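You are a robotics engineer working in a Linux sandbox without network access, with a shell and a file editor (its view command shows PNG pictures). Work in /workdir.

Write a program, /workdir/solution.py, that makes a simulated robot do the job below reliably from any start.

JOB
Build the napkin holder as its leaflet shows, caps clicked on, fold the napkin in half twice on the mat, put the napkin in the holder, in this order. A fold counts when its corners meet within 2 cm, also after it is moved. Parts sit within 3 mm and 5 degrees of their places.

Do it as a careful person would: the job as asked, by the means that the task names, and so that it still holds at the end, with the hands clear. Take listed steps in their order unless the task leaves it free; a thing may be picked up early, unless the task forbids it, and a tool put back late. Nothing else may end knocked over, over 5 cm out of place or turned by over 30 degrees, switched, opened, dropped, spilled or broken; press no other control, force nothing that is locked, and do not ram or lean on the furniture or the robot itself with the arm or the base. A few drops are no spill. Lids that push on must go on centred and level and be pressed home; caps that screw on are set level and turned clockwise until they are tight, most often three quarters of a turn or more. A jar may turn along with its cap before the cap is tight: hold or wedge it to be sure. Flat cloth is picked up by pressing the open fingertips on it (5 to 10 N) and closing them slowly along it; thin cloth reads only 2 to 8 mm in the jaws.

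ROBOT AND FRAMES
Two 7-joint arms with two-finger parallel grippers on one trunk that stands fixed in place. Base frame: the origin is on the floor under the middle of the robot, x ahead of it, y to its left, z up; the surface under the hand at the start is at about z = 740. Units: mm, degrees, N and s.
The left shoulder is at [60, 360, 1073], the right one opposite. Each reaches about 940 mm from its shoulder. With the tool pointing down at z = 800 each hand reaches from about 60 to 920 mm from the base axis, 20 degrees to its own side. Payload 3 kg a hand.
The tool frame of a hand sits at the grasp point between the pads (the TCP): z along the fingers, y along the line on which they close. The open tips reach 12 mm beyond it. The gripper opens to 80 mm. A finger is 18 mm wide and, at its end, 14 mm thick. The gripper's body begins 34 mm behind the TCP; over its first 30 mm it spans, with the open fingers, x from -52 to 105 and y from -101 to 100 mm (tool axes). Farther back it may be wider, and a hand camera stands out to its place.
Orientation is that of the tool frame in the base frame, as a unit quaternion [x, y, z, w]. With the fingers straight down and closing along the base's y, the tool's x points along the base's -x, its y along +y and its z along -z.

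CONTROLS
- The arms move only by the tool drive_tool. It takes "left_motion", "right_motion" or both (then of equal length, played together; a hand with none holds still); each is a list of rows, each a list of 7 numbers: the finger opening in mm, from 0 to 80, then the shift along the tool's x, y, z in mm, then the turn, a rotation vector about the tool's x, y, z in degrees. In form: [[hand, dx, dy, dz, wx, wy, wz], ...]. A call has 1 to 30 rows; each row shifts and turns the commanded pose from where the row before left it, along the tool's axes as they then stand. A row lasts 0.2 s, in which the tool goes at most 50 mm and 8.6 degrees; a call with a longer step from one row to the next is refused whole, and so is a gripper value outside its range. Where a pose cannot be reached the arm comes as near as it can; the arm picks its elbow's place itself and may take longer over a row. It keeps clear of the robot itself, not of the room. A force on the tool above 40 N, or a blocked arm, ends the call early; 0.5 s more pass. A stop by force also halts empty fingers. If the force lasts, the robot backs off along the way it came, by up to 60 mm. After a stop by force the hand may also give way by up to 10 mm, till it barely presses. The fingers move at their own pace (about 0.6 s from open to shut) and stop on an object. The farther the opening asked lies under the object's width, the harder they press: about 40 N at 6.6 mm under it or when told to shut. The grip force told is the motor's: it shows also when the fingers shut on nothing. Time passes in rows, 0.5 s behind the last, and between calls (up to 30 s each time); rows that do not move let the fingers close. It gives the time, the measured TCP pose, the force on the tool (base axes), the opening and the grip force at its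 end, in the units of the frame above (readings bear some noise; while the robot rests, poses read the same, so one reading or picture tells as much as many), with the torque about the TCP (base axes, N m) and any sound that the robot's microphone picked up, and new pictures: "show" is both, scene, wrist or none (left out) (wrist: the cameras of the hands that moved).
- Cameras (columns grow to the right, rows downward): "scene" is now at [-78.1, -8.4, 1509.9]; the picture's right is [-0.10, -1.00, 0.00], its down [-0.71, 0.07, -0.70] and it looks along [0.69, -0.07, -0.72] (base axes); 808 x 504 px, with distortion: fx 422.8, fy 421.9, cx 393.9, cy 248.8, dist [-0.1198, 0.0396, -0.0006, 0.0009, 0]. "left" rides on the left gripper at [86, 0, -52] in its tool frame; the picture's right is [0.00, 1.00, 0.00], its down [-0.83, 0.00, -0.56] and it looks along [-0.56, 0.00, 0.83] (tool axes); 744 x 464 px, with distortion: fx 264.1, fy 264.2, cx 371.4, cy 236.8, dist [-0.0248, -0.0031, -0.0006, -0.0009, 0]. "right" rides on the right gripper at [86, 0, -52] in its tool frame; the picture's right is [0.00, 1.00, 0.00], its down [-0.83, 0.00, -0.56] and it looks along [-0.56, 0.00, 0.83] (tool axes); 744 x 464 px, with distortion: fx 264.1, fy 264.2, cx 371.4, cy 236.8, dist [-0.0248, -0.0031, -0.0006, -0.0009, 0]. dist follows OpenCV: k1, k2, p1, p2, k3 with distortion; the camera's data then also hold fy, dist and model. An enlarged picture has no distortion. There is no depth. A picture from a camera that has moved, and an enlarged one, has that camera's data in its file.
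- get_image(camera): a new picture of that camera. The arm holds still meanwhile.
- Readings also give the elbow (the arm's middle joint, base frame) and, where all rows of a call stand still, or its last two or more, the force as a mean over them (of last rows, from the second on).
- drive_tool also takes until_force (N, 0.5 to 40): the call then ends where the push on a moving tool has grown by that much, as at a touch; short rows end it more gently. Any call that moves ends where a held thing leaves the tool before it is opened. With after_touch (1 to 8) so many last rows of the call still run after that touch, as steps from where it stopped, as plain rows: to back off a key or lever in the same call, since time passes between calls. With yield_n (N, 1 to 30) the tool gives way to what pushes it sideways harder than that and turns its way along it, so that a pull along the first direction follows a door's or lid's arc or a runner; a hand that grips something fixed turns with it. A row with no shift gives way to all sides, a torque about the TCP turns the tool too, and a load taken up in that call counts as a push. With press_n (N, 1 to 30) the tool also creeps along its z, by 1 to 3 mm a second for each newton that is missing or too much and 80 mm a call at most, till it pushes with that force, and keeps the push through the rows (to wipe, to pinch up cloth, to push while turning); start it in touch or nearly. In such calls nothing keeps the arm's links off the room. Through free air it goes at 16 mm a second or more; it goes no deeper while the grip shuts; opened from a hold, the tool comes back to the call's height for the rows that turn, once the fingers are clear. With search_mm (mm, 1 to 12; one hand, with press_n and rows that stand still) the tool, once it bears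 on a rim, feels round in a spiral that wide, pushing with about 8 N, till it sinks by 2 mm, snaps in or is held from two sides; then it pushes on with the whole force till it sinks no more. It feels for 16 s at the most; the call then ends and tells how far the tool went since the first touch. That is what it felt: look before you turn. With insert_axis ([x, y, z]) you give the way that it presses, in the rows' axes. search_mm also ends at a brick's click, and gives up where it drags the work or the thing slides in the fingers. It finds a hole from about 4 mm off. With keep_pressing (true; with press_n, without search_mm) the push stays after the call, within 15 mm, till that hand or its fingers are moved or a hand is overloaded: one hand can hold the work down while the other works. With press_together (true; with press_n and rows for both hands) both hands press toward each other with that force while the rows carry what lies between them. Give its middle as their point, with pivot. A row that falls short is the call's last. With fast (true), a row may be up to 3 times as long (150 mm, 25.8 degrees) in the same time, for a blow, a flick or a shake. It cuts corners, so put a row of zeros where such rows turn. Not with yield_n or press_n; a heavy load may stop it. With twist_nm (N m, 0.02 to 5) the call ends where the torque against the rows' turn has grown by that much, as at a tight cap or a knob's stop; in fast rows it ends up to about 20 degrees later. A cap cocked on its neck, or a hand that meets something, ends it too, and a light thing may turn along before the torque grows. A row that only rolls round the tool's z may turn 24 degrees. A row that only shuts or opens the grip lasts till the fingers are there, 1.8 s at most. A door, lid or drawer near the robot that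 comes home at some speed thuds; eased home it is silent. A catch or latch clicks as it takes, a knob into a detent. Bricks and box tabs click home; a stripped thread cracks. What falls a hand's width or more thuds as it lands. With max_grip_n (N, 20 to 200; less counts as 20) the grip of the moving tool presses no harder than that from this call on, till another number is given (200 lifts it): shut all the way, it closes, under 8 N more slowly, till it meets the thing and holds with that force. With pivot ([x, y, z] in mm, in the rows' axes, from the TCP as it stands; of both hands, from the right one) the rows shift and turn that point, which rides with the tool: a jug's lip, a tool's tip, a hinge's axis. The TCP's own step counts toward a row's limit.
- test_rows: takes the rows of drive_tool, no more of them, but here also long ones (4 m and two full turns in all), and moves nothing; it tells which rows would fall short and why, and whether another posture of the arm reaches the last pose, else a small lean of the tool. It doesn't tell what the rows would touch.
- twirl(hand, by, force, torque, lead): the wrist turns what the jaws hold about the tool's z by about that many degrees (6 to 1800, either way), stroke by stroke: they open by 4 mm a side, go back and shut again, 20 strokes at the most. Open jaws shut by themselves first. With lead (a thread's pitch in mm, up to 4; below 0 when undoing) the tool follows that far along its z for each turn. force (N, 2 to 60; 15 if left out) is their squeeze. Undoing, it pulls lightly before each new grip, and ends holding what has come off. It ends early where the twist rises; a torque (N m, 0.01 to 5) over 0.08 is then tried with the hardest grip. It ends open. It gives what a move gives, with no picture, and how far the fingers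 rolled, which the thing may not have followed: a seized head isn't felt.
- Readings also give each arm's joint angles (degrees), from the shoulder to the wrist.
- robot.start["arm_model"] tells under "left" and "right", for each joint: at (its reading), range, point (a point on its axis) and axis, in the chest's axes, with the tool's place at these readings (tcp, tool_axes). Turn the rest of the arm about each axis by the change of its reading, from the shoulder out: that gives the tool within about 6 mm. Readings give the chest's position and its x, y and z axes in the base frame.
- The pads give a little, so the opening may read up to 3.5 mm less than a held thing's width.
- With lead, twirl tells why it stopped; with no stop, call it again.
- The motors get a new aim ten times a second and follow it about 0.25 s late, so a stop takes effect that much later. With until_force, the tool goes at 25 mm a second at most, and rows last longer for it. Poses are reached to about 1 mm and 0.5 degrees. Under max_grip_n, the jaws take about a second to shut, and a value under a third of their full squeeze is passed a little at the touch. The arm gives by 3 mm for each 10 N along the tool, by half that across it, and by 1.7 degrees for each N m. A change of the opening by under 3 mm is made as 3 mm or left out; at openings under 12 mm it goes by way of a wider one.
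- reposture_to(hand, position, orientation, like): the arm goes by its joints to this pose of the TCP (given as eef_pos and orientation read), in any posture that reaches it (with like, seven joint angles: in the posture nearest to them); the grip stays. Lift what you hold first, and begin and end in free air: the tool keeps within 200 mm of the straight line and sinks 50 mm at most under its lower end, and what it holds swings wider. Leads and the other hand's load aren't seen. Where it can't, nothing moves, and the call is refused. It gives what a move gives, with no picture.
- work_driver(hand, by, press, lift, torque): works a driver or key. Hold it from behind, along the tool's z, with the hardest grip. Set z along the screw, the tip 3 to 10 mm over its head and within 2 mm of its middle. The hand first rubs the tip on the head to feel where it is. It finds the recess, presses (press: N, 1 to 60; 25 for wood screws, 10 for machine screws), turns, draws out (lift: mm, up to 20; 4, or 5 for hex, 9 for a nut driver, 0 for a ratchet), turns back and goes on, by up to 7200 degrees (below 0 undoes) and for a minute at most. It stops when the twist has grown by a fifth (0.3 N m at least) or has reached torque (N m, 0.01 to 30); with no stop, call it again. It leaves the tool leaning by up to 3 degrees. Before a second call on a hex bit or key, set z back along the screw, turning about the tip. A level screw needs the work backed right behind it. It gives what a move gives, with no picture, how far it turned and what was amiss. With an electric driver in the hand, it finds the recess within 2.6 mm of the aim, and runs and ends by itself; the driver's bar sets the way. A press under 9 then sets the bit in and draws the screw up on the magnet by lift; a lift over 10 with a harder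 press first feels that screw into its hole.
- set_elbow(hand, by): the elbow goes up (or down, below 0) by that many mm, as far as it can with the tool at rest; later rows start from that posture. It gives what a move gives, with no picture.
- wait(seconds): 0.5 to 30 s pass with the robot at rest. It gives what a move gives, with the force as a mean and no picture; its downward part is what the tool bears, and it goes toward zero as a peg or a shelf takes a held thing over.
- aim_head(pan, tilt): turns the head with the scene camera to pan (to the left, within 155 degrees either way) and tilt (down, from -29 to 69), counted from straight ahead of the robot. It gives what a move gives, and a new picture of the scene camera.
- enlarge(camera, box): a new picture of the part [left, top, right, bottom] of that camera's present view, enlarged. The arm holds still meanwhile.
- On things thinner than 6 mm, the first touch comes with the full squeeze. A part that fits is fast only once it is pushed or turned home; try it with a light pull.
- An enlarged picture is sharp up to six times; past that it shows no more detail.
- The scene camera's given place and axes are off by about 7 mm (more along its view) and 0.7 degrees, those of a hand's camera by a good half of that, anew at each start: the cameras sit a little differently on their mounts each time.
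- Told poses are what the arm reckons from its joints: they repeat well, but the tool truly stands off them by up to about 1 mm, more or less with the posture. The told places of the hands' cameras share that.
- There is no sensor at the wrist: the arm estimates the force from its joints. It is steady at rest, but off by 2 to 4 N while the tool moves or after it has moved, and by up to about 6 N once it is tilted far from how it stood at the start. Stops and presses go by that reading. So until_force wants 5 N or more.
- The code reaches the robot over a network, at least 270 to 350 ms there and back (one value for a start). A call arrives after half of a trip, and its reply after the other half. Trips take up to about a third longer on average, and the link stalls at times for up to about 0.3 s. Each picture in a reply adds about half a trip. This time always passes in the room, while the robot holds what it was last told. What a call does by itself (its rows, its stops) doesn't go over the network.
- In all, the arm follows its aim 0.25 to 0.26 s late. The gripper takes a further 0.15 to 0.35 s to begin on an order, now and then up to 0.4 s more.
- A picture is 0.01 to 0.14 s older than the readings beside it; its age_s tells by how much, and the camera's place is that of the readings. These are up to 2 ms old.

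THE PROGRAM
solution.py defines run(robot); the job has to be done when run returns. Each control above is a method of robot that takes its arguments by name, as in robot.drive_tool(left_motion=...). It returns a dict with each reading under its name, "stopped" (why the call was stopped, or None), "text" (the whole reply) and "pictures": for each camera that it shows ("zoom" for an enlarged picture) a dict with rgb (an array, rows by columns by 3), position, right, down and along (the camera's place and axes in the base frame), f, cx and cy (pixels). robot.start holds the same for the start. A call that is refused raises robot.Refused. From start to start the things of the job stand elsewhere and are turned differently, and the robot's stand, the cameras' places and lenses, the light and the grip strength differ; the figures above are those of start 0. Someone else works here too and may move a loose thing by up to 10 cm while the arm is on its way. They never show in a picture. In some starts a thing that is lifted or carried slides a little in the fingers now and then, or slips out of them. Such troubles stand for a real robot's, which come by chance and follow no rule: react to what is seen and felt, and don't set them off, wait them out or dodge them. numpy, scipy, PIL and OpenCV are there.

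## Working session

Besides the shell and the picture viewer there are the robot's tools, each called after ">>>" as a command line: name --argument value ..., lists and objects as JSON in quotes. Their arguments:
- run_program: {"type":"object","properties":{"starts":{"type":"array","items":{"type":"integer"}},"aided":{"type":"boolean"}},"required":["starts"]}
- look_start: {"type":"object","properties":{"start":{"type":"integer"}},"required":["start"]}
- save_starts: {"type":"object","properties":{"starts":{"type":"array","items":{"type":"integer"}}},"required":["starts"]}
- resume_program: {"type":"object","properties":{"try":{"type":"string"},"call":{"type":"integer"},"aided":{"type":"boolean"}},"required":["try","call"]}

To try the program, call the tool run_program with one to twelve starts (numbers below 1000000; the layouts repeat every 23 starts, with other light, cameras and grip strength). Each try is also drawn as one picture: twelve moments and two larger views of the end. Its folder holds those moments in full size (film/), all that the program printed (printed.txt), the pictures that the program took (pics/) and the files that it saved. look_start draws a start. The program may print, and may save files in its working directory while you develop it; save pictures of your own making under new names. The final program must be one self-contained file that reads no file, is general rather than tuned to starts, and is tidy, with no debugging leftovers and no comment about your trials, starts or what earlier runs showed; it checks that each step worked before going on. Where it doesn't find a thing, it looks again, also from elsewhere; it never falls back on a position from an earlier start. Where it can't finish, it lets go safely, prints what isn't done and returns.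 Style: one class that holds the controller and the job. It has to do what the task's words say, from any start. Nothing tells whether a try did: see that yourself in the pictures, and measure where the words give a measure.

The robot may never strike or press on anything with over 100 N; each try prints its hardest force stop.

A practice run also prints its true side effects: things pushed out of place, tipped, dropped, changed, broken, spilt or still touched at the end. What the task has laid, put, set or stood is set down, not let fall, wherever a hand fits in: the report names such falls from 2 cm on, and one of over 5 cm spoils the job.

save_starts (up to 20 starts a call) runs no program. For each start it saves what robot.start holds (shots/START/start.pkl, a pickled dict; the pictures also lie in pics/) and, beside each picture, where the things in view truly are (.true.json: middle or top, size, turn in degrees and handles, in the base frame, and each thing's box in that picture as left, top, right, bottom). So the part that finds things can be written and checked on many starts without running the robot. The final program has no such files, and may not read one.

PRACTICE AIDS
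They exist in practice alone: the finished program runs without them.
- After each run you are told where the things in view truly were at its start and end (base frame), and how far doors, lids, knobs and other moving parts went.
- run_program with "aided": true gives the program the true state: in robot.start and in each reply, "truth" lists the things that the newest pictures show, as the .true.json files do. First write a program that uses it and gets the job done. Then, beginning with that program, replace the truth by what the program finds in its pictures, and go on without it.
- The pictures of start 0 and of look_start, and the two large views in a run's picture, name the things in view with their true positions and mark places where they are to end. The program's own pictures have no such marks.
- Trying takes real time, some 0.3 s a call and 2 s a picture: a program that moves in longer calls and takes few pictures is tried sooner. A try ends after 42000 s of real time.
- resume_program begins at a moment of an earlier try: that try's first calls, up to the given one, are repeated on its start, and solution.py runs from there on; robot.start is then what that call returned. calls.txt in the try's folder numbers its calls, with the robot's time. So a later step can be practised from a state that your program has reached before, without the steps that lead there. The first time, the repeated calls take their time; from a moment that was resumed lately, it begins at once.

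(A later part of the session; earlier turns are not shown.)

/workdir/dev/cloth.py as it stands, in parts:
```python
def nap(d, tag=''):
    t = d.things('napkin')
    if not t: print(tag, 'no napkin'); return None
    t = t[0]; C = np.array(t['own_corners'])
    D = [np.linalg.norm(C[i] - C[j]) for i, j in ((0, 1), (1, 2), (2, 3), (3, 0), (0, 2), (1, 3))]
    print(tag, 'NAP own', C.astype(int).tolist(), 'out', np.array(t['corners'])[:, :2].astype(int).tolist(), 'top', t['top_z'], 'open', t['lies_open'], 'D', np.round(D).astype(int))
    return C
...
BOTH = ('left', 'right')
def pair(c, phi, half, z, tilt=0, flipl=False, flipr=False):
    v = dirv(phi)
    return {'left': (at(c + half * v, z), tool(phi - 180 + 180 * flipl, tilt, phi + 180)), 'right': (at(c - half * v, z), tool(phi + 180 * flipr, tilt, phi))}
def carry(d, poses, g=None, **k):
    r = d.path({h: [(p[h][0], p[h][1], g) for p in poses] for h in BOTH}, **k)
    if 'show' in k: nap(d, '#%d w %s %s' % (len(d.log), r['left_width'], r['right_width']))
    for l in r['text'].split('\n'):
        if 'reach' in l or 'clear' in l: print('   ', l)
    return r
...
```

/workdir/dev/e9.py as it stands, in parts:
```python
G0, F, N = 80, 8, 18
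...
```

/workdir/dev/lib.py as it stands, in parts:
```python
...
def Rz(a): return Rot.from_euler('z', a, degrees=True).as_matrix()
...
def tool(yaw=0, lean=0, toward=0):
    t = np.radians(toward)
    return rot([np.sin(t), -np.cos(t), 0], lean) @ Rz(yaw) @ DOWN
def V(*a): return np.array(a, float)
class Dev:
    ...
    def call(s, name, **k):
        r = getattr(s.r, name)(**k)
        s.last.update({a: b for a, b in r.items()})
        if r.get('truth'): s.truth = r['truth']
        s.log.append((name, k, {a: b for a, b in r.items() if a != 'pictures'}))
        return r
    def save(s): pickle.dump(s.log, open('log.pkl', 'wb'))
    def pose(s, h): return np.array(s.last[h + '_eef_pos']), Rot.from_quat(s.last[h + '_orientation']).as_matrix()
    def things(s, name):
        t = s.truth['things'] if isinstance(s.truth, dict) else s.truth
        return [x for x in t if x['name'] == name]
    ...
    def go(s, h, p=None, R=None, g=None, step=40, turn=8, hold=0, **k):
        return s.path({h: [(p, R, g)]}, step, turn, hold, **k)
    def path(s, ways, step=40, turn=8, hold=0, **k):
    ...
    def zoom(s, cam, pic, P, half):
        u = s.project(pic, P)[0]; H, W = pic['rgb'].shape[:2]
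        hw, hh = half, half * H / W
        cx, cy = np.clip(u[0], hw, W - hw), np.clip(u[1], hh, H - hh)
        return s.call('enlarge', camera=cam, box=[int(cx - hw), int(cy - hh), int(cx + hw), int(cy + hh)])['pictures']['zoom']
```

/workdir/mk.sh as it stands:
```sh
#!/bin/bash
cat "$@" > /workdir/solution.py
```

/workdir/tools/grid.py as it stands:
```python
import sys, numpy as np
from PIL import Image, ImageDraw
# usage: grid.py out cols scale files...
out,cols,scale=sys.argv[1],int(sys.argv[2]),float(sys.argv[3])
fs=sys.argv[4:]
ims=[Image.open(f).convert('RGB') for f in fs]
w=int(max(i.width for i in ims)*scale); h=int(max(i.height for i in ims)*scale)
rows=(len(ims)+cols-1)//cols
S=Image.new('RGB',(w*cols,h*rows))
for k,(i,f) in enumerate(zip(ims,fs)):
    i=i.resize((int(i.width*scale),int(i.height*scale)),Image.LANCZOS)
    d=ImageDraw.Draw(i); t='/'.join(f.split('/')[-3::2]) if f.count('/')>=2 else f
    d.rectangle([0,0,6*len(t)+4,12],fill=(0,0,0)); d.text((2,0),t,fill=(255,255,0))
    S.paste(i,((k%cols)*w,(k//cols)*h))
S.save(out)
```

View /workdir/v/a.png

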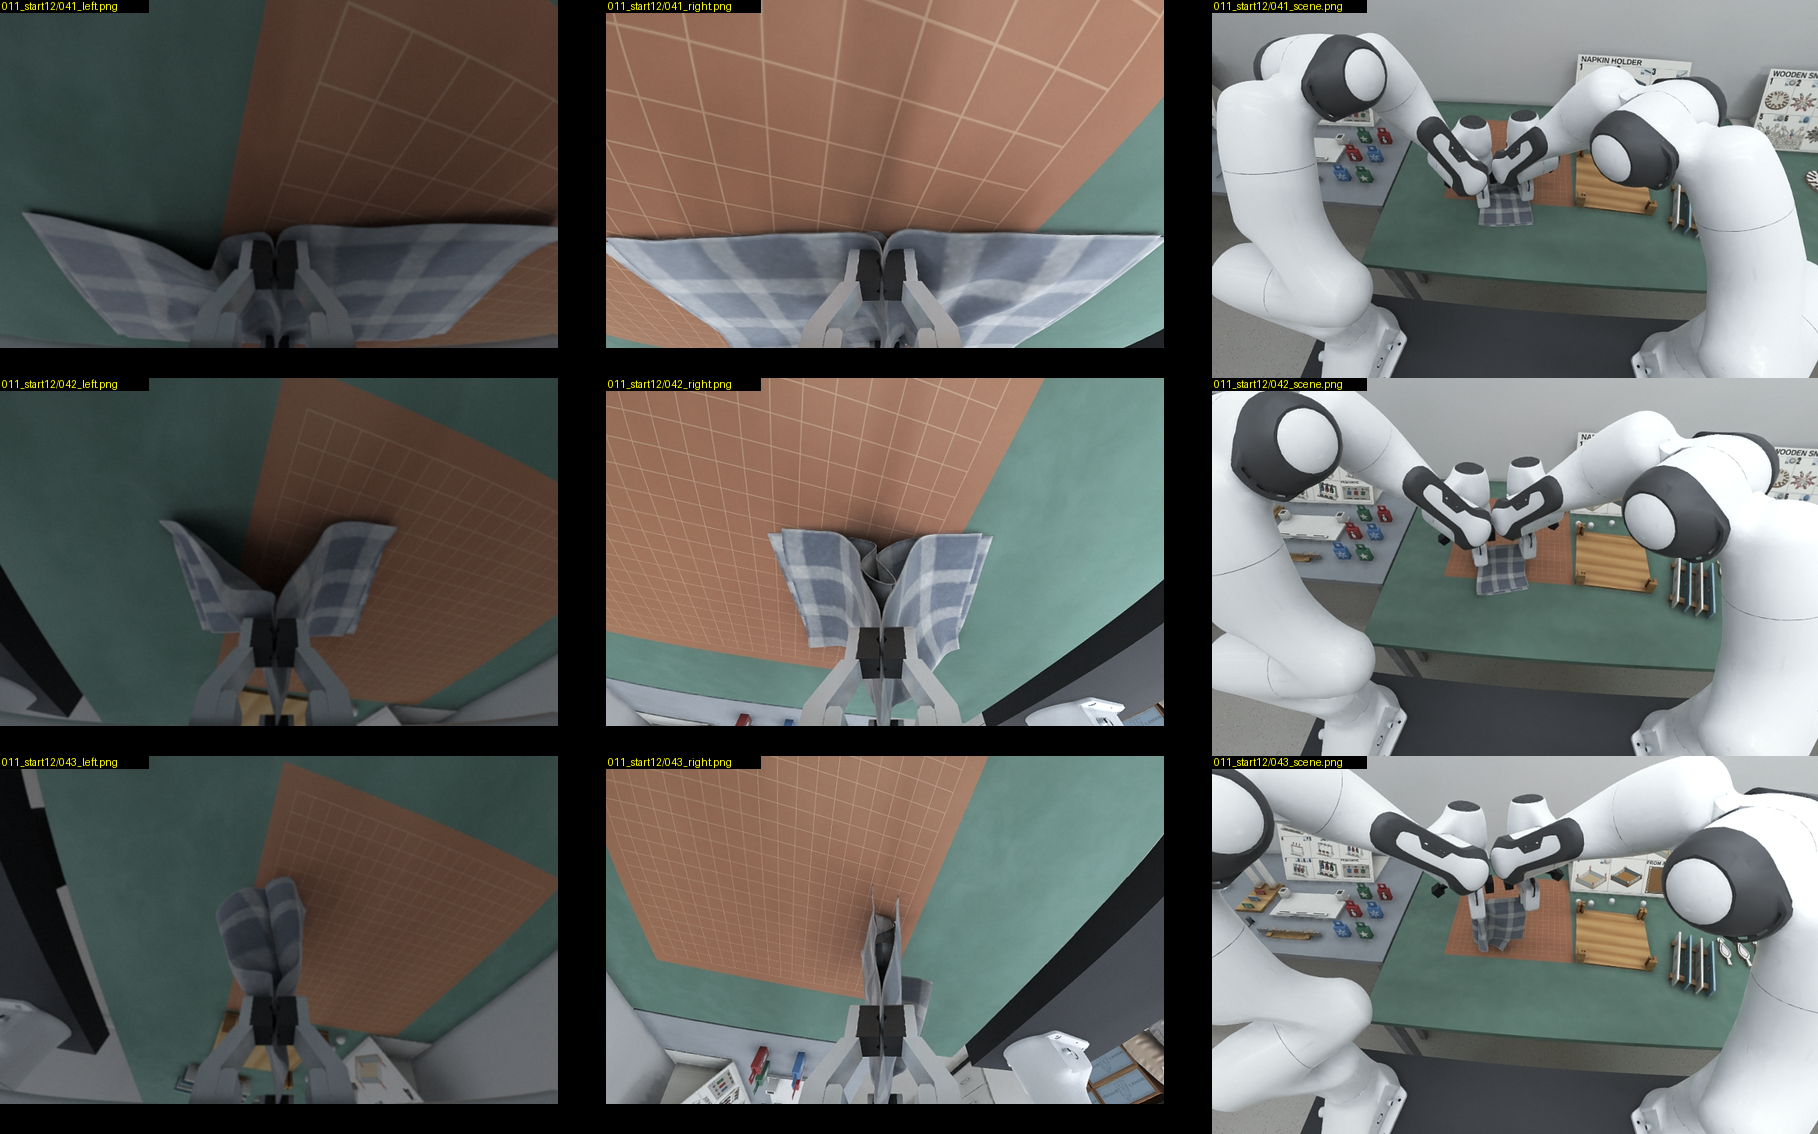

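>>> resume_program --try "010_start12" --call 24 --aided true

```text
start 12: the program ran to its end; ended at 128 s after 10 calls; force stops 0; side effects: none; picture: runs/012_start12/film.png
truly, at the start (base frame, mm): holder middle [615.0, -285.0, 768.0], turned 86.0 degrees; snowflake panel middle [530.0, -481.0, 764.0], turned -18.0 degrees; lettered panel middle [519.0, -516.0, 764.0], turned -18.0 degrees; snowflake panel middle [509.0, -550.0, 764.0], turned -18.0 degrees; lettered panel middle [498.0, -584.0, 764.0], turned -18.0 degrees; snow cap middle [782.0, -181.0, 750.0], turned -86.0 degrees; snow cap middle [780.0, -228.0, 750.0], turned -61.0 degrees; snow cap middle [799.0, -310.0, 750.0], turned -96.0 degrees; snow cap middle [798.0, -431.0, 750.0], turned 54.0 degrees; napkin middle [750.0, 99.0, 741.0], its own corners [[564.0, 245.0, 741.0], [601.0, -86.0, 741.0], [935.0, -42.0, 741.0], [899.0, 275.0, 741.0]], 98% lying open; mat top [710.0, 60.0, 740.0], turned 90.0 degrees; holder top [615.0, -285.0, 748.0], turned -94.0 degrees; panel rest middle [514.0, -533.0, 748.0], turned -108.0 degrees; long snowflake arm middle [585.0, -672.0, 746.0], turned -3.0 degrees; long snowflake arm middle [585.0, -738.0, 746.0], turned 1.0 degrees; long snowflake arm middle [735.0, -672.0, 746.0], turned 3.0 degrees
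truly, at the end (base frame, mm): holder middle [615.0, -285.0, 768.0], turned 86.0 degrees; snowflake panel middle [530.0, -481.0, 764.0], turned -18.0 degrees; lettered panel middle [519.0, -516.0, 764.0], turned -18.0 degrees; snowflake panel middle [509.0, -550.0, 764.0], turned -18.0 degrees; lettered panel middle [498.0, -584.0, 764.0], turned -18.0 degrees; snow cap middle [782.0, -181.0, 750.0], turned -86.0 degrees; snow cap middle [799.0, -310.0, 750.0], turned -96.0 degrees; snow cap middle [798.0, -431.0, 750.0], turned 54.0 degrees; napkin middle [593.0, 73.0, 743.0], its own corners [[675.0, -13.0, 741.0], [665.0, -5.0, 741.0], [660.0, -9.0, 741.0], [672.0, -9.0, 742.0]], 27% lying open; mat top [710.0, 60.0, 740.0], turned 90.0 degrees; holder top [615.0, -285.0, 748.0], turned -94.0 degrees; star ornament pack middle [550.0, 560.0, 778.0], turned -90.0 degrees; snowflake ornament pack middle [650.0, 560.0, 778.0], turned -84.0 degrees; penguin ornament pack middle [750.0, 560.0, 778.0], turned -87.0 degrees
 NAP own [[734, 58, 741], [409, -38, 741], [411, -41, 741], [726, 53, 742]] out [[363, 120], [411, -41], [734, 58], [685, 215]] top 744.0 open 0.52 D [339   4 329   9 338 330]
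PINCH #3 t=101.7 (76) left [529.1, 151.1, 754.3] off [ 0.7 -1. ] F [0.8, -0.8, 7.5] w 2.5 44.4 None
PINCH #3 t=101.7 (76) right [566.2, 24.1, 753.0] off [0.6 0.7] F [-2.1, 0.3, 7.6] w 3.1 44.0 None
 NAP own [[701, 46, 741], [448, -30, 741], [450, -33, 741], [693, 44, 742]] out [[398, 128], [450, -33], [701, 46], [650, 206]] top 774.0 open 0.41 D [264   4 255   8 263 256]
J [3.1, 32.5, 17.0, 130.9, -27.1, 19.5, -30.5] [41.9, 43.7, -4.7, 105.0, 6.5, 31.5, -73.0]
#4 w 2.5 3.1 NAP own [[640, 21, 741], [502, -12, 741], [504, -14, 741], [632, 20, 742]] out [[450, 145], [504, -14], [640, 21], [604, 185]] top 866.0 open 0.24 D [142   3 132   8 140 134]
#5 w 2.5 3.1 NAP own [[567, 1, 800], [555, 3, 801], [553, -3, 803], [591, 10, 809]] out [[516, 162], [553, -3], [591, 10], [537, 167]] top 964.0 open 0.07 D [12  7 41 27 15 38]
#6 w 2.5 3.1 NAP own [[690, -8, 799], [685, -2, 799], [682, -8, 802], [715, -6, 809]] out [[682, 161], [678, -5], [715, -6], [708, 158]] top 965.0 open 0.07 D [ 8  7 34 27  9 32]
J [-30.5, 47.0, 62.1, 96.4, -45.4, 65.3, -45.5] [38.2, 40.4, -10.3, 78.5, 7.4, 61.6, -63.3]
#7 w 2.5 3.1 NAP own [[673, -5, 741], [672, -2, 741], [664, -8, 741], [695, -4, 741]] out [[611, 163], [608, -5], [710, -4], [712, 160]] top 850.0 open 0.18 D [ 3 10 31 22  9 23]
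#8 w 2.8 3.1 NAP own [[675, -7, 741], [664, -3, 741], [660, -8, 741], [671, -4, 742]] out [[540, 160], [545, -9], [675, -7], [676, 162]] top 780.0 open 0.22 D [12  6 12  5 15  7]
#10 w 29.8 30.1 NAP own [[675, -13, 741], [665, -5, 741], [660, -9, 741], [672, -9, 742]] out [[514, -5], [675, -13], [684, 156], [513, 160]] top 759.0 open 0.27 D [13  6 12  5 16  8]
```

```bash
cd /workdir; cat >> dev/cloth.py <<'E'
def jaws(d):
    for h in BOTH: d.call('enlarge', camera=h, box=[200, 200, 544, 420])
E
cat > dev/e10.py <<'E'
def run(robot):
    d = Dev(robot)
    nap(d)
    half = 66; G0 = 80; inner = 62
    c = V(514 + inner - G0 / 2, 78, 0); u = V(1, 0, 0)
    carry(d, [pair(c, 90, half, 850), pair(c, 90, half, 775), pair(c, 90, half, 760)], g=G0)
    d.call('drive_tool', **{h + '_motion': [[G0] + [0] * 6] * 6 for h in BOTH}, press_n=8); jaws(d)
    for gs in ((72, 64, 56, 48), (40, 32), (24, 16), (0, 0)):
        r = d.call('drive_tool', **{h + '_motion': [[g] + [0] * 6 for g in gs] for h in BOTH}, press_n=8, show='scene'); jaws(d)
        nap(d, '%s %s %s %s t %s' % (r['left_width'], r['right_width'], r['left_eef_pos'], r['right_eef_pos'], r['time']))
    d.grip = {h: 0 for h in BOTH}
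    carry(d, [pair(c + u * 20, 90, half, 800), pair(c + u * 60, 90, half, 850)], step=15, show='both')
    carry(d, [pair(c + u * 120, 90, half, 925)], step=15, show='both')
    c = V(540, 80, 0)
    carry(d, [pair(c + u * 120, 90, half, 875), pair(c + u * 80, 90, half, 825)], step=10, show='both')
    carry(d, [pair(c + u * 25, 90, half, 775), pair(c, 90, half, 760)], step=10, show='both')
    d.path({h: [(None, None, 30)] for h in BOTH}, hold=2)
    carry(d, [pair(c, 90, half, 820), pair(c, 90, 150, 900)], show='both')
    d.save()
E
./mk.sh dev/lib.py dev/cloth.py dev/e10.py; tail -1 runs/012_start12/calls.txt
```

```text
34 127.0 s drive_tool
```

>>> resume_program --try "012_start12" --call 34 --aided true

```text
start 12: the program ran to its end; ended at 176 s after 22 calls; force stops 0; side effects: none; picture: runs/013_start12/film.png
truly, at the start (base frame, mm): holder middle [615.0, -285.0, 768.0], turned 86.0 degrees; snowflake panel middle [530.0, -481.0, 764.0], turned -18.0 degrees; lettered panel middle [519.0, -516.0, 764.0], turned -18.0 degrees; snowflake panel middle [509.0, -550.0, 764.0], turned -18.0 degrees; lettered panel middle [498.0, -584.0, 764.0], turned -18.0 degrees; snow cap middle [782.0, -181.0, 750.0], turned -86.0 degrees; snow cap middle [780.0, -228.0, 750.0], turned -61.0 degrees; snow cap middle [799.0, -310.0, 750.0], turned -96.0 degrees; snow cap middle [798.0, -431.0, 750.0], turned 54.0 degrees; napkin middle [750.0, 99.0, 741.0], its own corners [[564.0, 245.0, 741.0], [601.0, -86.0, 741.0], [935.0, -42.0, 741.0], [899.0, 275.0, 741.0]], 98% lying open; mat top [710.0, 60.0, 740.0], turned 90.0 degrees; holder top [615.0, -285.0, 748.0], turned -94.0 degrees; panel rest middle [514.0, -533.0, 748.0],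 turned -108.0 degrees; long snowflake arm middle [585.0, -672.0, 746.0], turned -3.0 degrees; long snowflake arm middle [585.0, -738.0, 746.0], turned 1.0 degrees; long snowflake arm middle [735.0, -672.0, 746.0], turned 3.0 degrees
truly, at the end (base frame, mm): holder middle [615.0, -285.0, 768.0], turned 86.0 degrees; snowflake panel middle [530.0, -481.0, 764.0], turned -18.0 degrees; lettered panel middle [519.0, -516.0, 764.0], turned -18.0 degrees; snowflake panel middle [509.0, -550.0, 764.0], turned -18.0 degrees; lettered panel middle [498.0, -584.0, 764.0], turned -18.0 degrees; snow cap middle [782.0, -181.0, 750.0], turned -86.0 degrees; snow cap middle [799.0, -310.0, 750.0], turned -96.0 degrees; snow cap middle [798.0, -431.0, 750.0], turned 54.0 degrees; napkin middle [577.0, 76.0, 744.0], its own corners [[650.0, -11.0, 741.0], [649.0, -2.0, 741.0], [644.0, -8.0, 741.0], [649.0, -6.0, 743.0]], 24% lying open; mat top [710.0, 60.0, 740.0], turned 90.0 degrees; holder top [615.0, -285.0, 748.0], turned -94.0 degrees; star ornament pack middle [550.0, 560.0, 778.0], turned -90.0 degrees; snowflake ornament pack middle [650.0, 560.0, 778.0], turned -84.0 degrees; penguin ornament pack middle [750.0, 560.0, 778.0], turned -87.0 degrees
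 NAP own [[675, -13, 741], [665, -5, 741], [660, -9, 741], [672, -9, 742]] out [[514, -5], [675, -13], [684, 156], [513, 160]] top 759.0 open 0.27 D [13  6 12  5 16  8]
48.0 46.2 [536.5, 143.5, 754.8] [537.5, 12.1, 753.7] t 140.9 NAP own [[660, -14, 741], [649, -6, 741], [645, -10, 741], [656, -10, 742]] out [[515, -5], [660, -14], [668, 156], [513, 158]] top 770.0 open 0.24 D [14  6 11  6 16  8]
31.6 30.7 [536.5, 143.3, 755.0] [537.7, 12.5, 753.9] t 144.7 NAP own [[652, -13, 741], [641, -5, 741], [637, -10, 741], [647, -9, 742]] out [[523, -4], [652, -13], [660, 156], [521, 159]] top 773.0 open 0.22 D [14  6 10  6 15  7]
13.9 14.9 [536.2, 143.1, 755.1] [537.0, 12.3, 754.1] t 148.9 NAP own [[644, -15, 741], [632, -8, 741], [628, -12, 741], [639, -10, 742]] out [[531, -3], [644, -15], [652, 155], [528, 157]] top 775.0 open 0.19 D [14  6 11  7 16  7]
7.8 6.2 [536.2, 143.1, 755.1] [537.2, 13.1, 753.9] t 156.4 NAP own [[639, -15, 741], [630, -9, 741], [626, -13, 741], [634, -11, 743]] out [[536, -2], [639, -15], [649, 153], [532, 159]] top 777.0 open 0.18 D [11  6  8  7 13  5]
#17 t=160.4 (119) right at [595.7   9.7 845.4] err [-0.3 -2.3 -4.6] deg 0.51 F [0.3, 3.4, 0.1] w 6.2 25.2 stop None 
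#17 w 3.7 6.2 NAP own [[620, -23, 744], [610, -16, 741], [605, -18, 741], [623, -19, 749]] out [[591, -12], [620, -23], [656, 142], [594, 159]] top 868.0 open 0.1 D [13  5 20  7 16 16]
#18 w 3.7 6.2 NAP own [[654, -24, 820], [648, -20, 823], [642, -19, 822], [677, -19, 826]] out [[655, 160], [642, -19], [677, -19], [662, 157]] top 948.0 open 0.06 D [ 8  6 35 24 13 29]
#19 w 3.7 6.2 NAP own [[656, -18, 741], [654, -14, 741], [641, -23, 741], [666, -13, 741]] out [[615, -19], [666, -20], [684, 147], [619, 161]] top 848.0 open 0.13 D [ 4 16 27 11 16 12]
#20 w 3.7 6.2 NAP own [[636, -18, 741], [636, -10, 741], [631, -16, 741], [634, -12, 743]] out [[539, 0], [636, -18], [655, 150], [538, 161]] top 783.0 open 0.18 D [8 8 5 7 5 3]
#22 w 29.8 30.1 NAP own [[650, -11, 741], [649, -2, 741], [644, -8, 741], [649, -6, 743]] out [[502, -2], [650, -11], [661, 157], [505, 162]] top 766.0 open 0.24 D [9 8 6 5 7 4]
```

```bash
cd /workdir; R=runs/013_start12; P=$R/pics; python3 tools/grid.py v/a.png 4 0.6 $(ls $P/*zoom.png | tail -10) $(ls $P/*left.png $P/*right.png | sort | tail -10)
```

```text
(no output)
```

View /workdir/v/a.png

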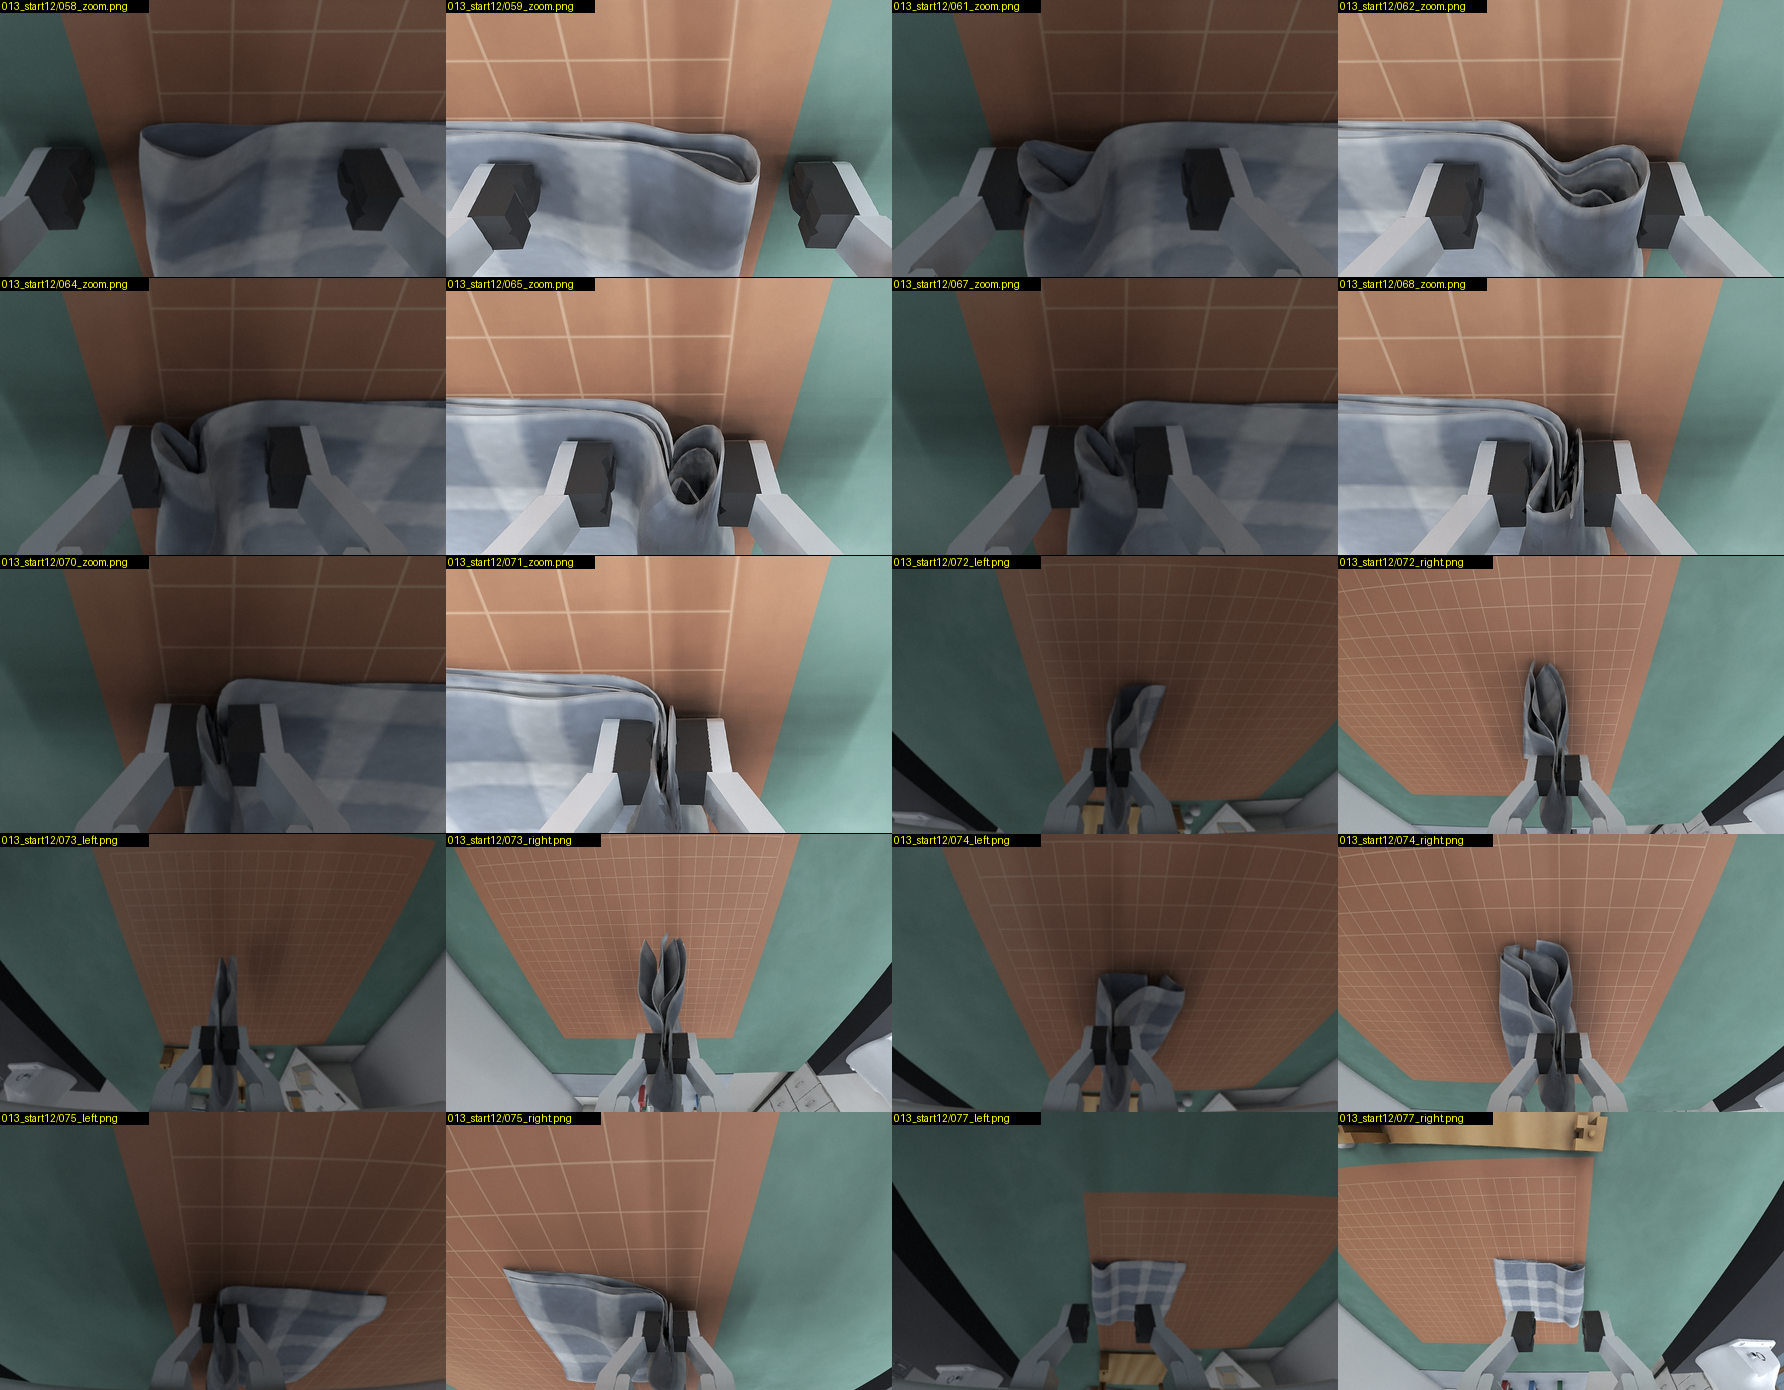

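```bash
cd /workdir; cat > dev/e11.py <<'E'
def camR(pic): return np.c_[pic['right'], pic['down'], pic['along']]
def run(robot):
    d = Dev(robot); h = 'right'
    T0 = np.array(robot.start['arm_model'][h]['tool_axes']).T
    M = T0.T @ camR(robot.start['pictures'][h]); print(np.round(M * 1000, 1))
    H = d.things('holder')[0]; c = V(*H['centre']); yaw = (H['yaw'] + 45) % 90 - 45
    pan = [t for t in robot.start['truth'] if t['name'] == 'lettered panel']
    d.go('left', V(400, 600, 1050), tool(0))
    for a in (0, 90, 180):
        r = d.go(h, V(*c[:2], 930) + Rz(yaw + a) @ V(-20, 0, 0), tool(yaw + a), 80, show='wrist')
        for sx, sy in ((1, 1), (1, -1), (-1, -1), (-1, 1)):
            d.zoom(h, r['pictures'][h], c + Rz(yaw) @ V(111 * sx, 111 * sy, 10), 90)
    d.go(h, None, tool(yaw + 90))
    P = V(*pan[0]['centre']); py = pan[0]['yaw']
    d.go(h, V(*P[:2], 900) + Rz(py) @ V(-20, 0, 0), tool(py), 80, show='wrist')
    d.go(h, V(*P[:2], 820), tool(py), 20, show='wrist')
    goal, G = V(*P[:2], 810), tool(py)
    def report(tag):
        pic = d.call('get_image', camera=h)['pictures'][h]; R = camR(pic) @ M.T
        e = d.pose(h)[0] - goal; w = Rot.from_matrix(R @ G.T).as_rotvec(degrees=True)
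        print(tag, np.round(e, 2), ['%.2f' % x for x in w], 'cam', pic['position'] - goal); return e, w, R
    d.go(h, goal, G)
    for k in range(6):
        e, w, R = report('it%d' % k)
        d.call('drive_tool', right_motion=[[20] + list(R.T @ -e) + list(R.T @ -w)])
    report('end'); d.call('wait', seconds=2); report('waited')
    d.call('drive_tool', right_motion=[[20] + [0] * 6] * 2); report('zero')
    for k in range(4):
        d.call('drive_tool', right_motion=[[20, 0, 0, 3, 0, 0, 0]]); goal = goal - V(0, 0, 3); report('down')
    d.go(h, V(*P[:2], 776), G, step=10, show='wrist')
    r = d.go(h, g=0, hold=2, show='wrist'); print(r['text'][r['text'].index('right_eef'):][:300])
    r = d.go(h, V(*P[:2], 850), G, step=20, show='both'); print(r['right_width'], r['right_finger_force'], [t for t in d.truth if 'lettered' in t['name']])
    d.call('enlarge', camera=h, box=[130, 0, 614, 300]); d.call('enlarge', camera=h, box=[250, 270, 494, 420])
    S = c + Rz(yaw) @ V(111, 0, 0)
    d.go(h, V(*S[:2], 870) + Rz(yaw + 90) @ V(-40, 0, 0), tool(yaw + 90), show='both')
    d.go(h, V(*S[:2], 826), tool(yaw + 90), show='both'); print([t for t in d.truth if 'lettered' in t['name']], S)
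    r = d.call('drive_tool', right_motion=[[0] * 7] * 10, press_n=8, search_mm=4, show='both'); print(r['text'][r['text'].index('right_eef'):])
    print(d.truth[:5])
    d.save()
E
./mk.sh dev/lib.py dev/e11.py
```

```text
(no output)
```

>>> run_program --starts '[11]' --aided true

```text
start 11: the program ran to its end; ended at 69 s after 53 calls; force stops 0; side effects: holder front is still touched; picture: runs/014_start11/film.png
truly, at the start (base frame, mm): holder middle [589.0, -80.0, 768.0], turned -74.0 degrees; snowflake panel middle [560.0, -292.0, 764.0], turned 9.0 degrees; lettered panel middle [565.0, -327.0, 764.0], turned 9.0 degrees; snowflake panel middle [570.0, -363.0, 764.0], turned 9.0 degrees; lettered panel middle [576.0, -399.0, 764.0], turned 9.0 degrees; snow cap middle [816.0, -70.0, 750.0], turned -71.0 degrees; snow cap middle [781.0, -256.0, 750.0], turned 163.0 degrees; snow cap middle [786.0, -186.0, 750.0], turned 69.0 degrees; snow cap middle [726.0, -364.0, 750.0], turned 39.0 degrees; napkin middle [720.0, 311.0, 741.0], its own corners [[541.0, 466.0, 741.0], [563.0, 135.0, 741.0], [898.0, 163.0, 741.0], [877.0, 480.0, 741.0]], 98% lying open; mat top [710.0, 260.0, 740.0], turned 90.0 degrees; holder top [589.0, -80.0, 748.0], turned 106.0 degrees; panel rest middle [568.0, -345.0, 748.0], turned -81.0 degrees; long snowflake arm middle [585.0, -472.0, 746.0], turned -3.0 degrees; long snowflake arm middle [585.0, -538.0, 746.0], turned 1.0 degrees; long snowflake arm middle [735.0, -472.0, 746.0], turned 3.0 degrees
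truly, at the end (base frame, mm): holder middle [590.0, -80.0, 768.0], turned -74.0 degrees; snowflake panel middle [560.0, -292.0, 764.0], turned 9.0 degrees; lettered panel middle [696.0, -50.0, 768.0], turned 106.0 degrees; snowflake panel middle [571.0, -363.0, 764.0], turned 9.0 degrees; lettered panel middle [576.0, -399.0, 764.0], turned 9.0 degrees; snow cap middle [816.0, -70.0, 750.0], turned -71.0 degrees; snow cap middle [781.0, -256.0, 750.0], turned 163.0 degrees; snow cap middle [786.0, -186.0, 750.0], turned 69.0 degrees; snow cap middle [726.0, -364.0, 750.0], turned 39.0 degrees; napkin middle [720.0, 311.0, 741.0], its own corners [[541.0, 466.0, 741.0], [563.0, 135.0, 741.0], [898.0, 163.0, 741.0], [877.0, 480.0, 741.0]], 98% lying open; mat top [710.0, 260.0, 740.0], turned 90.0 degrees; holder top [590.0, -80.0, 748.0], turned 106.0 degrees; napkin holder leaflet middle [948.0, -160.0, 873.0], turned -90.0 degrees; panel rest middle [568.0, -345.0, 748.0], turned -81.0 degrees; star ornament pack middle [550.0, 760.0, 778.0], turned -90.0 degrees; snowflake ornament pack middle [650.0, 760.0, 778.0], turned -84.0 degrees
6 -13.3  50.7]
down [-0.1 -0.5 -0.7] ['0.05', '-0.04', '-0.39'] cam [-85.6 -13.2  50.8]
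down [-0.4 -0.5 -0.7] ['0.08', '-0.04', '-0.41'] cam [-85.6 -13.2  50.7]
right_eef_pos: [564.8, -326.5, 776.4]
right_orientation: [-0.079, 0.997, -0.004, -0.003]
right_contact_force: [1.6, 1.7, 0.6]
right_mean force: [1.59, 1.72, 0.8]
right_moment: [-0.11, 0.07, -0.1]
right_width: 6.0
right_finger_force: 29.8
right_joint angles: [-0.2, 26.5, 3.3, 134.2, -5.6, 19.8, -1.0]
6.0 30.0 [{'name': 'lettered panel', 'centre': [566.0, -328.0, 837.0], 'size': [206.0, 6.0, 39.0], 'yaw': 9.0, 'tilt': 0, 'foot_top_z': [816.0, 857.0]}, {'name': 'lettered panel', 'centre': [576.0, -399.0, 764.0], 'size': [206.0, 6.0, 39.0], 'yaw': 9.0, 'tilt': 0, 'foot_top_z': [744.0, 783.0]}]
[{'name': 'lettered panel', 'centre': [697.0, -51.0, 813.0], 'size': [206.0, 6.0, 39.0], 'yaw': 106.0, 'tilt': 0, 'foot_top_z': [793.0, 833.0]}, {'name': 'lettered panel', 'centre': [576.0, -399.0, 764.0], 'size': [206.0, 6.0, 39.0], 'yaw': 9.0, 'tilt': 0, 'foot_top_z': [744.0, 783.0]}] [695.7 -49.4 768. ]
right_eef_pos: [695.1, -49.0, 780.4]
right_orientation: [0.798, -0.603, -0.001, 0.0]
right_contact_force: [0.1, -0.7, 0.5]
right_mean force: [0.17, 0.64, 3.02]
right_moment: [-0.11, -0.14, 0.03]
right_width: 6.0
right_finger_force: 30.2
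right_joint angles: [9.3, 53.0, 20.5, 85.6, -22.9, 45.6, -67.4]
right_elbow: [349.9, -282.9, 1202.2]
right joints allow a turn about the tool's z of: [220.0, -150.0]
the right tool went since the first touch: [-1.1, 0.3, -39.9]
chest position: [-0.1, 0.1, 1073.0]
chest axes: [[1.0, 0.0, 0.0], [0.0, 1.0, 0.0], [0.0, 0.0, 1.0]]
head pan, tilt: [2.8, 46.6]
stopped in row 10 (right hand): it sank and bears again, or is held from two sides; the commanded pose is now the measured one
[{'name': 'holder', 'centre': [590.0, -80.0, 768.0], 'size': [246.0, 246.0, 56.0], 'yaw': -74.0, 'tilt': 0, 'foot_top_z': [740.0, 796.0]}, {'name': 'snowflake panel', 'centre': [560.0, -292.0, 764.0], 'size': [206.0, 6.0, 39.0], 'yaw': 9.0, 'tilt': 0, 'foot_top_z': [744.0, 783.0]}, {'name': 'lettered panel', 'centre': [696.0, -50.0, 768.0], 'size': [206.0, 6.0, 39.0], 'yaw': 106.0, 'tilt': 0, 'foot_top_z': [748.0, 787.0]}, {'name': 'snowflake panel', 'centre': [571.0, -363.0, 764.0], 'size': [206.0, 6.0, 39.0], 'yaw': 9.0, 'tilt': 0, 'foot_top_z': [744.0, 783.0]}, {'name': 'lettered panel', 'centre': [576.0, -399.0, 764.0], 'size': [206.0, 6.0, 39.0], 'yaw': 9.0, 'tilt': 0, 'foot_top_z': [744.0, 783.0]}]
```

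```bash
cd /workdir && ls && ls runs dev tools v 2>/dev/null | head -120 && cat runs/014_start11/printed.txt | head -120
```

```text
dev
mk.sh
pics
runs
shots
solution.py
start0
tools
v
dev:
cloth.py
e1.py
e10.py
e11.py
e2.py
e3.py
e4.py
e5.py
e6.py
e7.py
e8.py
e9.py
lib.py

runs:
003_start3
004_start0
005_start19
006_start12
007_start12
008_start12
009_start12
010_start12
011_start12
012_start12
013_start12
014_start11

tools:
cam.py
grid.py
sheet.py

v:
a.png
b.png
sheet0.png
sheet12.png
sheet18.png
sheet6.png
[[   0.3 -827.7 -561.2]
 [1000.     0.7   -0.5]
 [   0.9 -561.2  827.7]]
it0 [ 0.  -0.4  0.2] ['0.25', '-0.19', '0.03'] cam [-84.7 -13.8  51.7]
it1 [ 0.3 -0.3  0.8] ['0.25', '-0.19', '0.02'] cam [-84.8 -13.8  51.8]
it2 [-0.5  0.7 -0.6] ['-0.27', '0.28', '0.01'] cam [-85.4 -12.5  51.4]
it3 [ 0.6 -0.4 -0.1] ['0.07', '-0.06', '0.12'] cam [-84.6 -14.   51.4]
it4 [ 0.5 -0.6 -0.4] ['0.06', '-0.04', '0.09'] cam [-85.6 -14.   51. ]
it5 [-0.4  0.6  1. ] ['0.07', '-0.05', '0.10'] cam [-85.6 -13.1  52. ]
end [-0.5 -0.4 -0.5] ['0.07', '-0.02', '-0.39'] cam [-85.6 -13.4  51.2]
waited [-0.5 -0.3 -0.4] ['0.06', '-0.02', '-0.39'] cam [-85.7 -13.4  51.2]
zero [-0.5 -0.4 -0.4] ['0.06', '-0.02', '-0.39'] cam [-85.6 -13.4  51.2]
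down [-0.6 -0.4 -0.8] ['0.07', '-0.03', '-0.40'] cam [-85.5 -13.2  50.8]
down [-0.4 -0.3 -0.6] ['0.07', '-0.05', '-0.39'] cam [-85.6 -13.3  50.7]
down [-0.1 -0.5 -0.7] ['0.05', '-0.04', '-0.39'] cam [-85.6 -13.2  50.8]
down [-0.4 -0.5 -0.7] ['0.08', '-0.04', '-0.41'] cam [-85.6 -13.2  50.7]
right_eef_pos: [564.8, -326.5, 776.4]
right_orientation: [-0.079, 0.997, -0.004, -0.003]
right_contact_force: [1.6, 1.7, 0.6]
right_mean force: [1.59, 1.72, 0.8]
right_moment: [-0.11, 0.07, -0.1]
right_width: 6.0
right_finger_force: 29.8
right_joint angles: [-0.2, 26.5, 3.3, 134.2, -5.6, 19.8, -1.0]
6.0 30.0 [{'name': 'lettered panel', 'centre': [566.0, -328.0, 837.0], 'size': [206.0, 6.0, 39.0], 'yaw': 9.0, 'tilt': 0, 'foot_top_z': [816.0, 857.0]}, {'name': 'lettered panel', 'centre': [576.0, -399.0, 764.0], 'size': [206.0, 6.0, 39.0], 'yaw': 9.0, 'tilt': 0, 'foot_top_z': [744.0, 783.0]}]
[{'name': 'lettered panel', 'centre': [697.0, -51.0, 813.0], 'size': [206.0, 6.0, 39.0], 'yaw': 106.0, 'tilt': 0, 'foot_top_z': [793.0, 833.0]}, {'name': 'lettered panel', 'centre': [576.0, -399.0, 764.0], 'size': [206.0, 6.0, 39.0], 'yaw': 9.0, 'tilt': 0, 'foot_top_z': [744.0, 783.0]}] [695.7 -49.4 768. ]
right_eef_pos: [695.1, -49.0, 780.4]
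right_orientation: [0.798, -0.603, -0.001, 0.0]
right_contact_force: [0.1, -0.7, 0.5]
right_mean force: [0.17, 0.64, 3.02]
right_moment: [-0.11, -0.14, 0.03]
right_width: 6.0
right_finger_force: 30.2
right_joint angles: [9.3, 53.0, 20.5, 85.6, -22.9, 45.6, -67.4]
right_elbow: [349.9, -282.9, 1202.2]
right joints allow a turn about the tool's z of: [220.0, -150.0]
the right tool went since the first touch: [-1.1, 0.3, -39.9]
chest position: [-0.1, 0.1, 1073.0]
chest axes: [[1.0, 0.0, 0.0], [0.0, 1.0, 0.0], [0.0, 0.0, 1.0]]
head pan, tilt: [2.8, 46.6]
stopped in row 10 (right hand): it sank and bears again, or is held from two sides; the commanded pose is now the measured one
[{'name': 'holder', 'centre': [590.0, -80.0, 768.0], 'size': [246.0, 246.0, 56.0], 'yaw': -74.0, 'tilt': 0, 'foot_top_z': [740.0, 796.0]}, {'name': 'snowflake panel', 'centre': [560.0, -292.0, 764.0], 'size': [206.0, 6.0, 39.0], 'yaw': 9.0, 'tilt': 0, 'foot_top_z': [744.0, 783.0]}, {'name': 'lettered panel', 'centre': [696.0, -50.0, 768.0], 'size': [206.0, 6.0, 39.0], 'yaw': 106.0, 'tilt': 0, 'foot_top_z': [748.0, 787.0]}, {'name': 'snowflake panel', 'centre': [571.0, -363.0, 764.0], 'size': [206.0, 6.0, 39.0], 'yaw': 9.0, 'tilt': 0, 'foot_top_z': [744.0, 783.0]}, {'name': 'lettered panel', 'centre': [576.0, -399.0, 764.0], 'size': [206.0, 6.0, 39.0], 'yaw': 9.0, 'tilt': 0, 'foot_top_z': [744.0, 783.0]}]
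```

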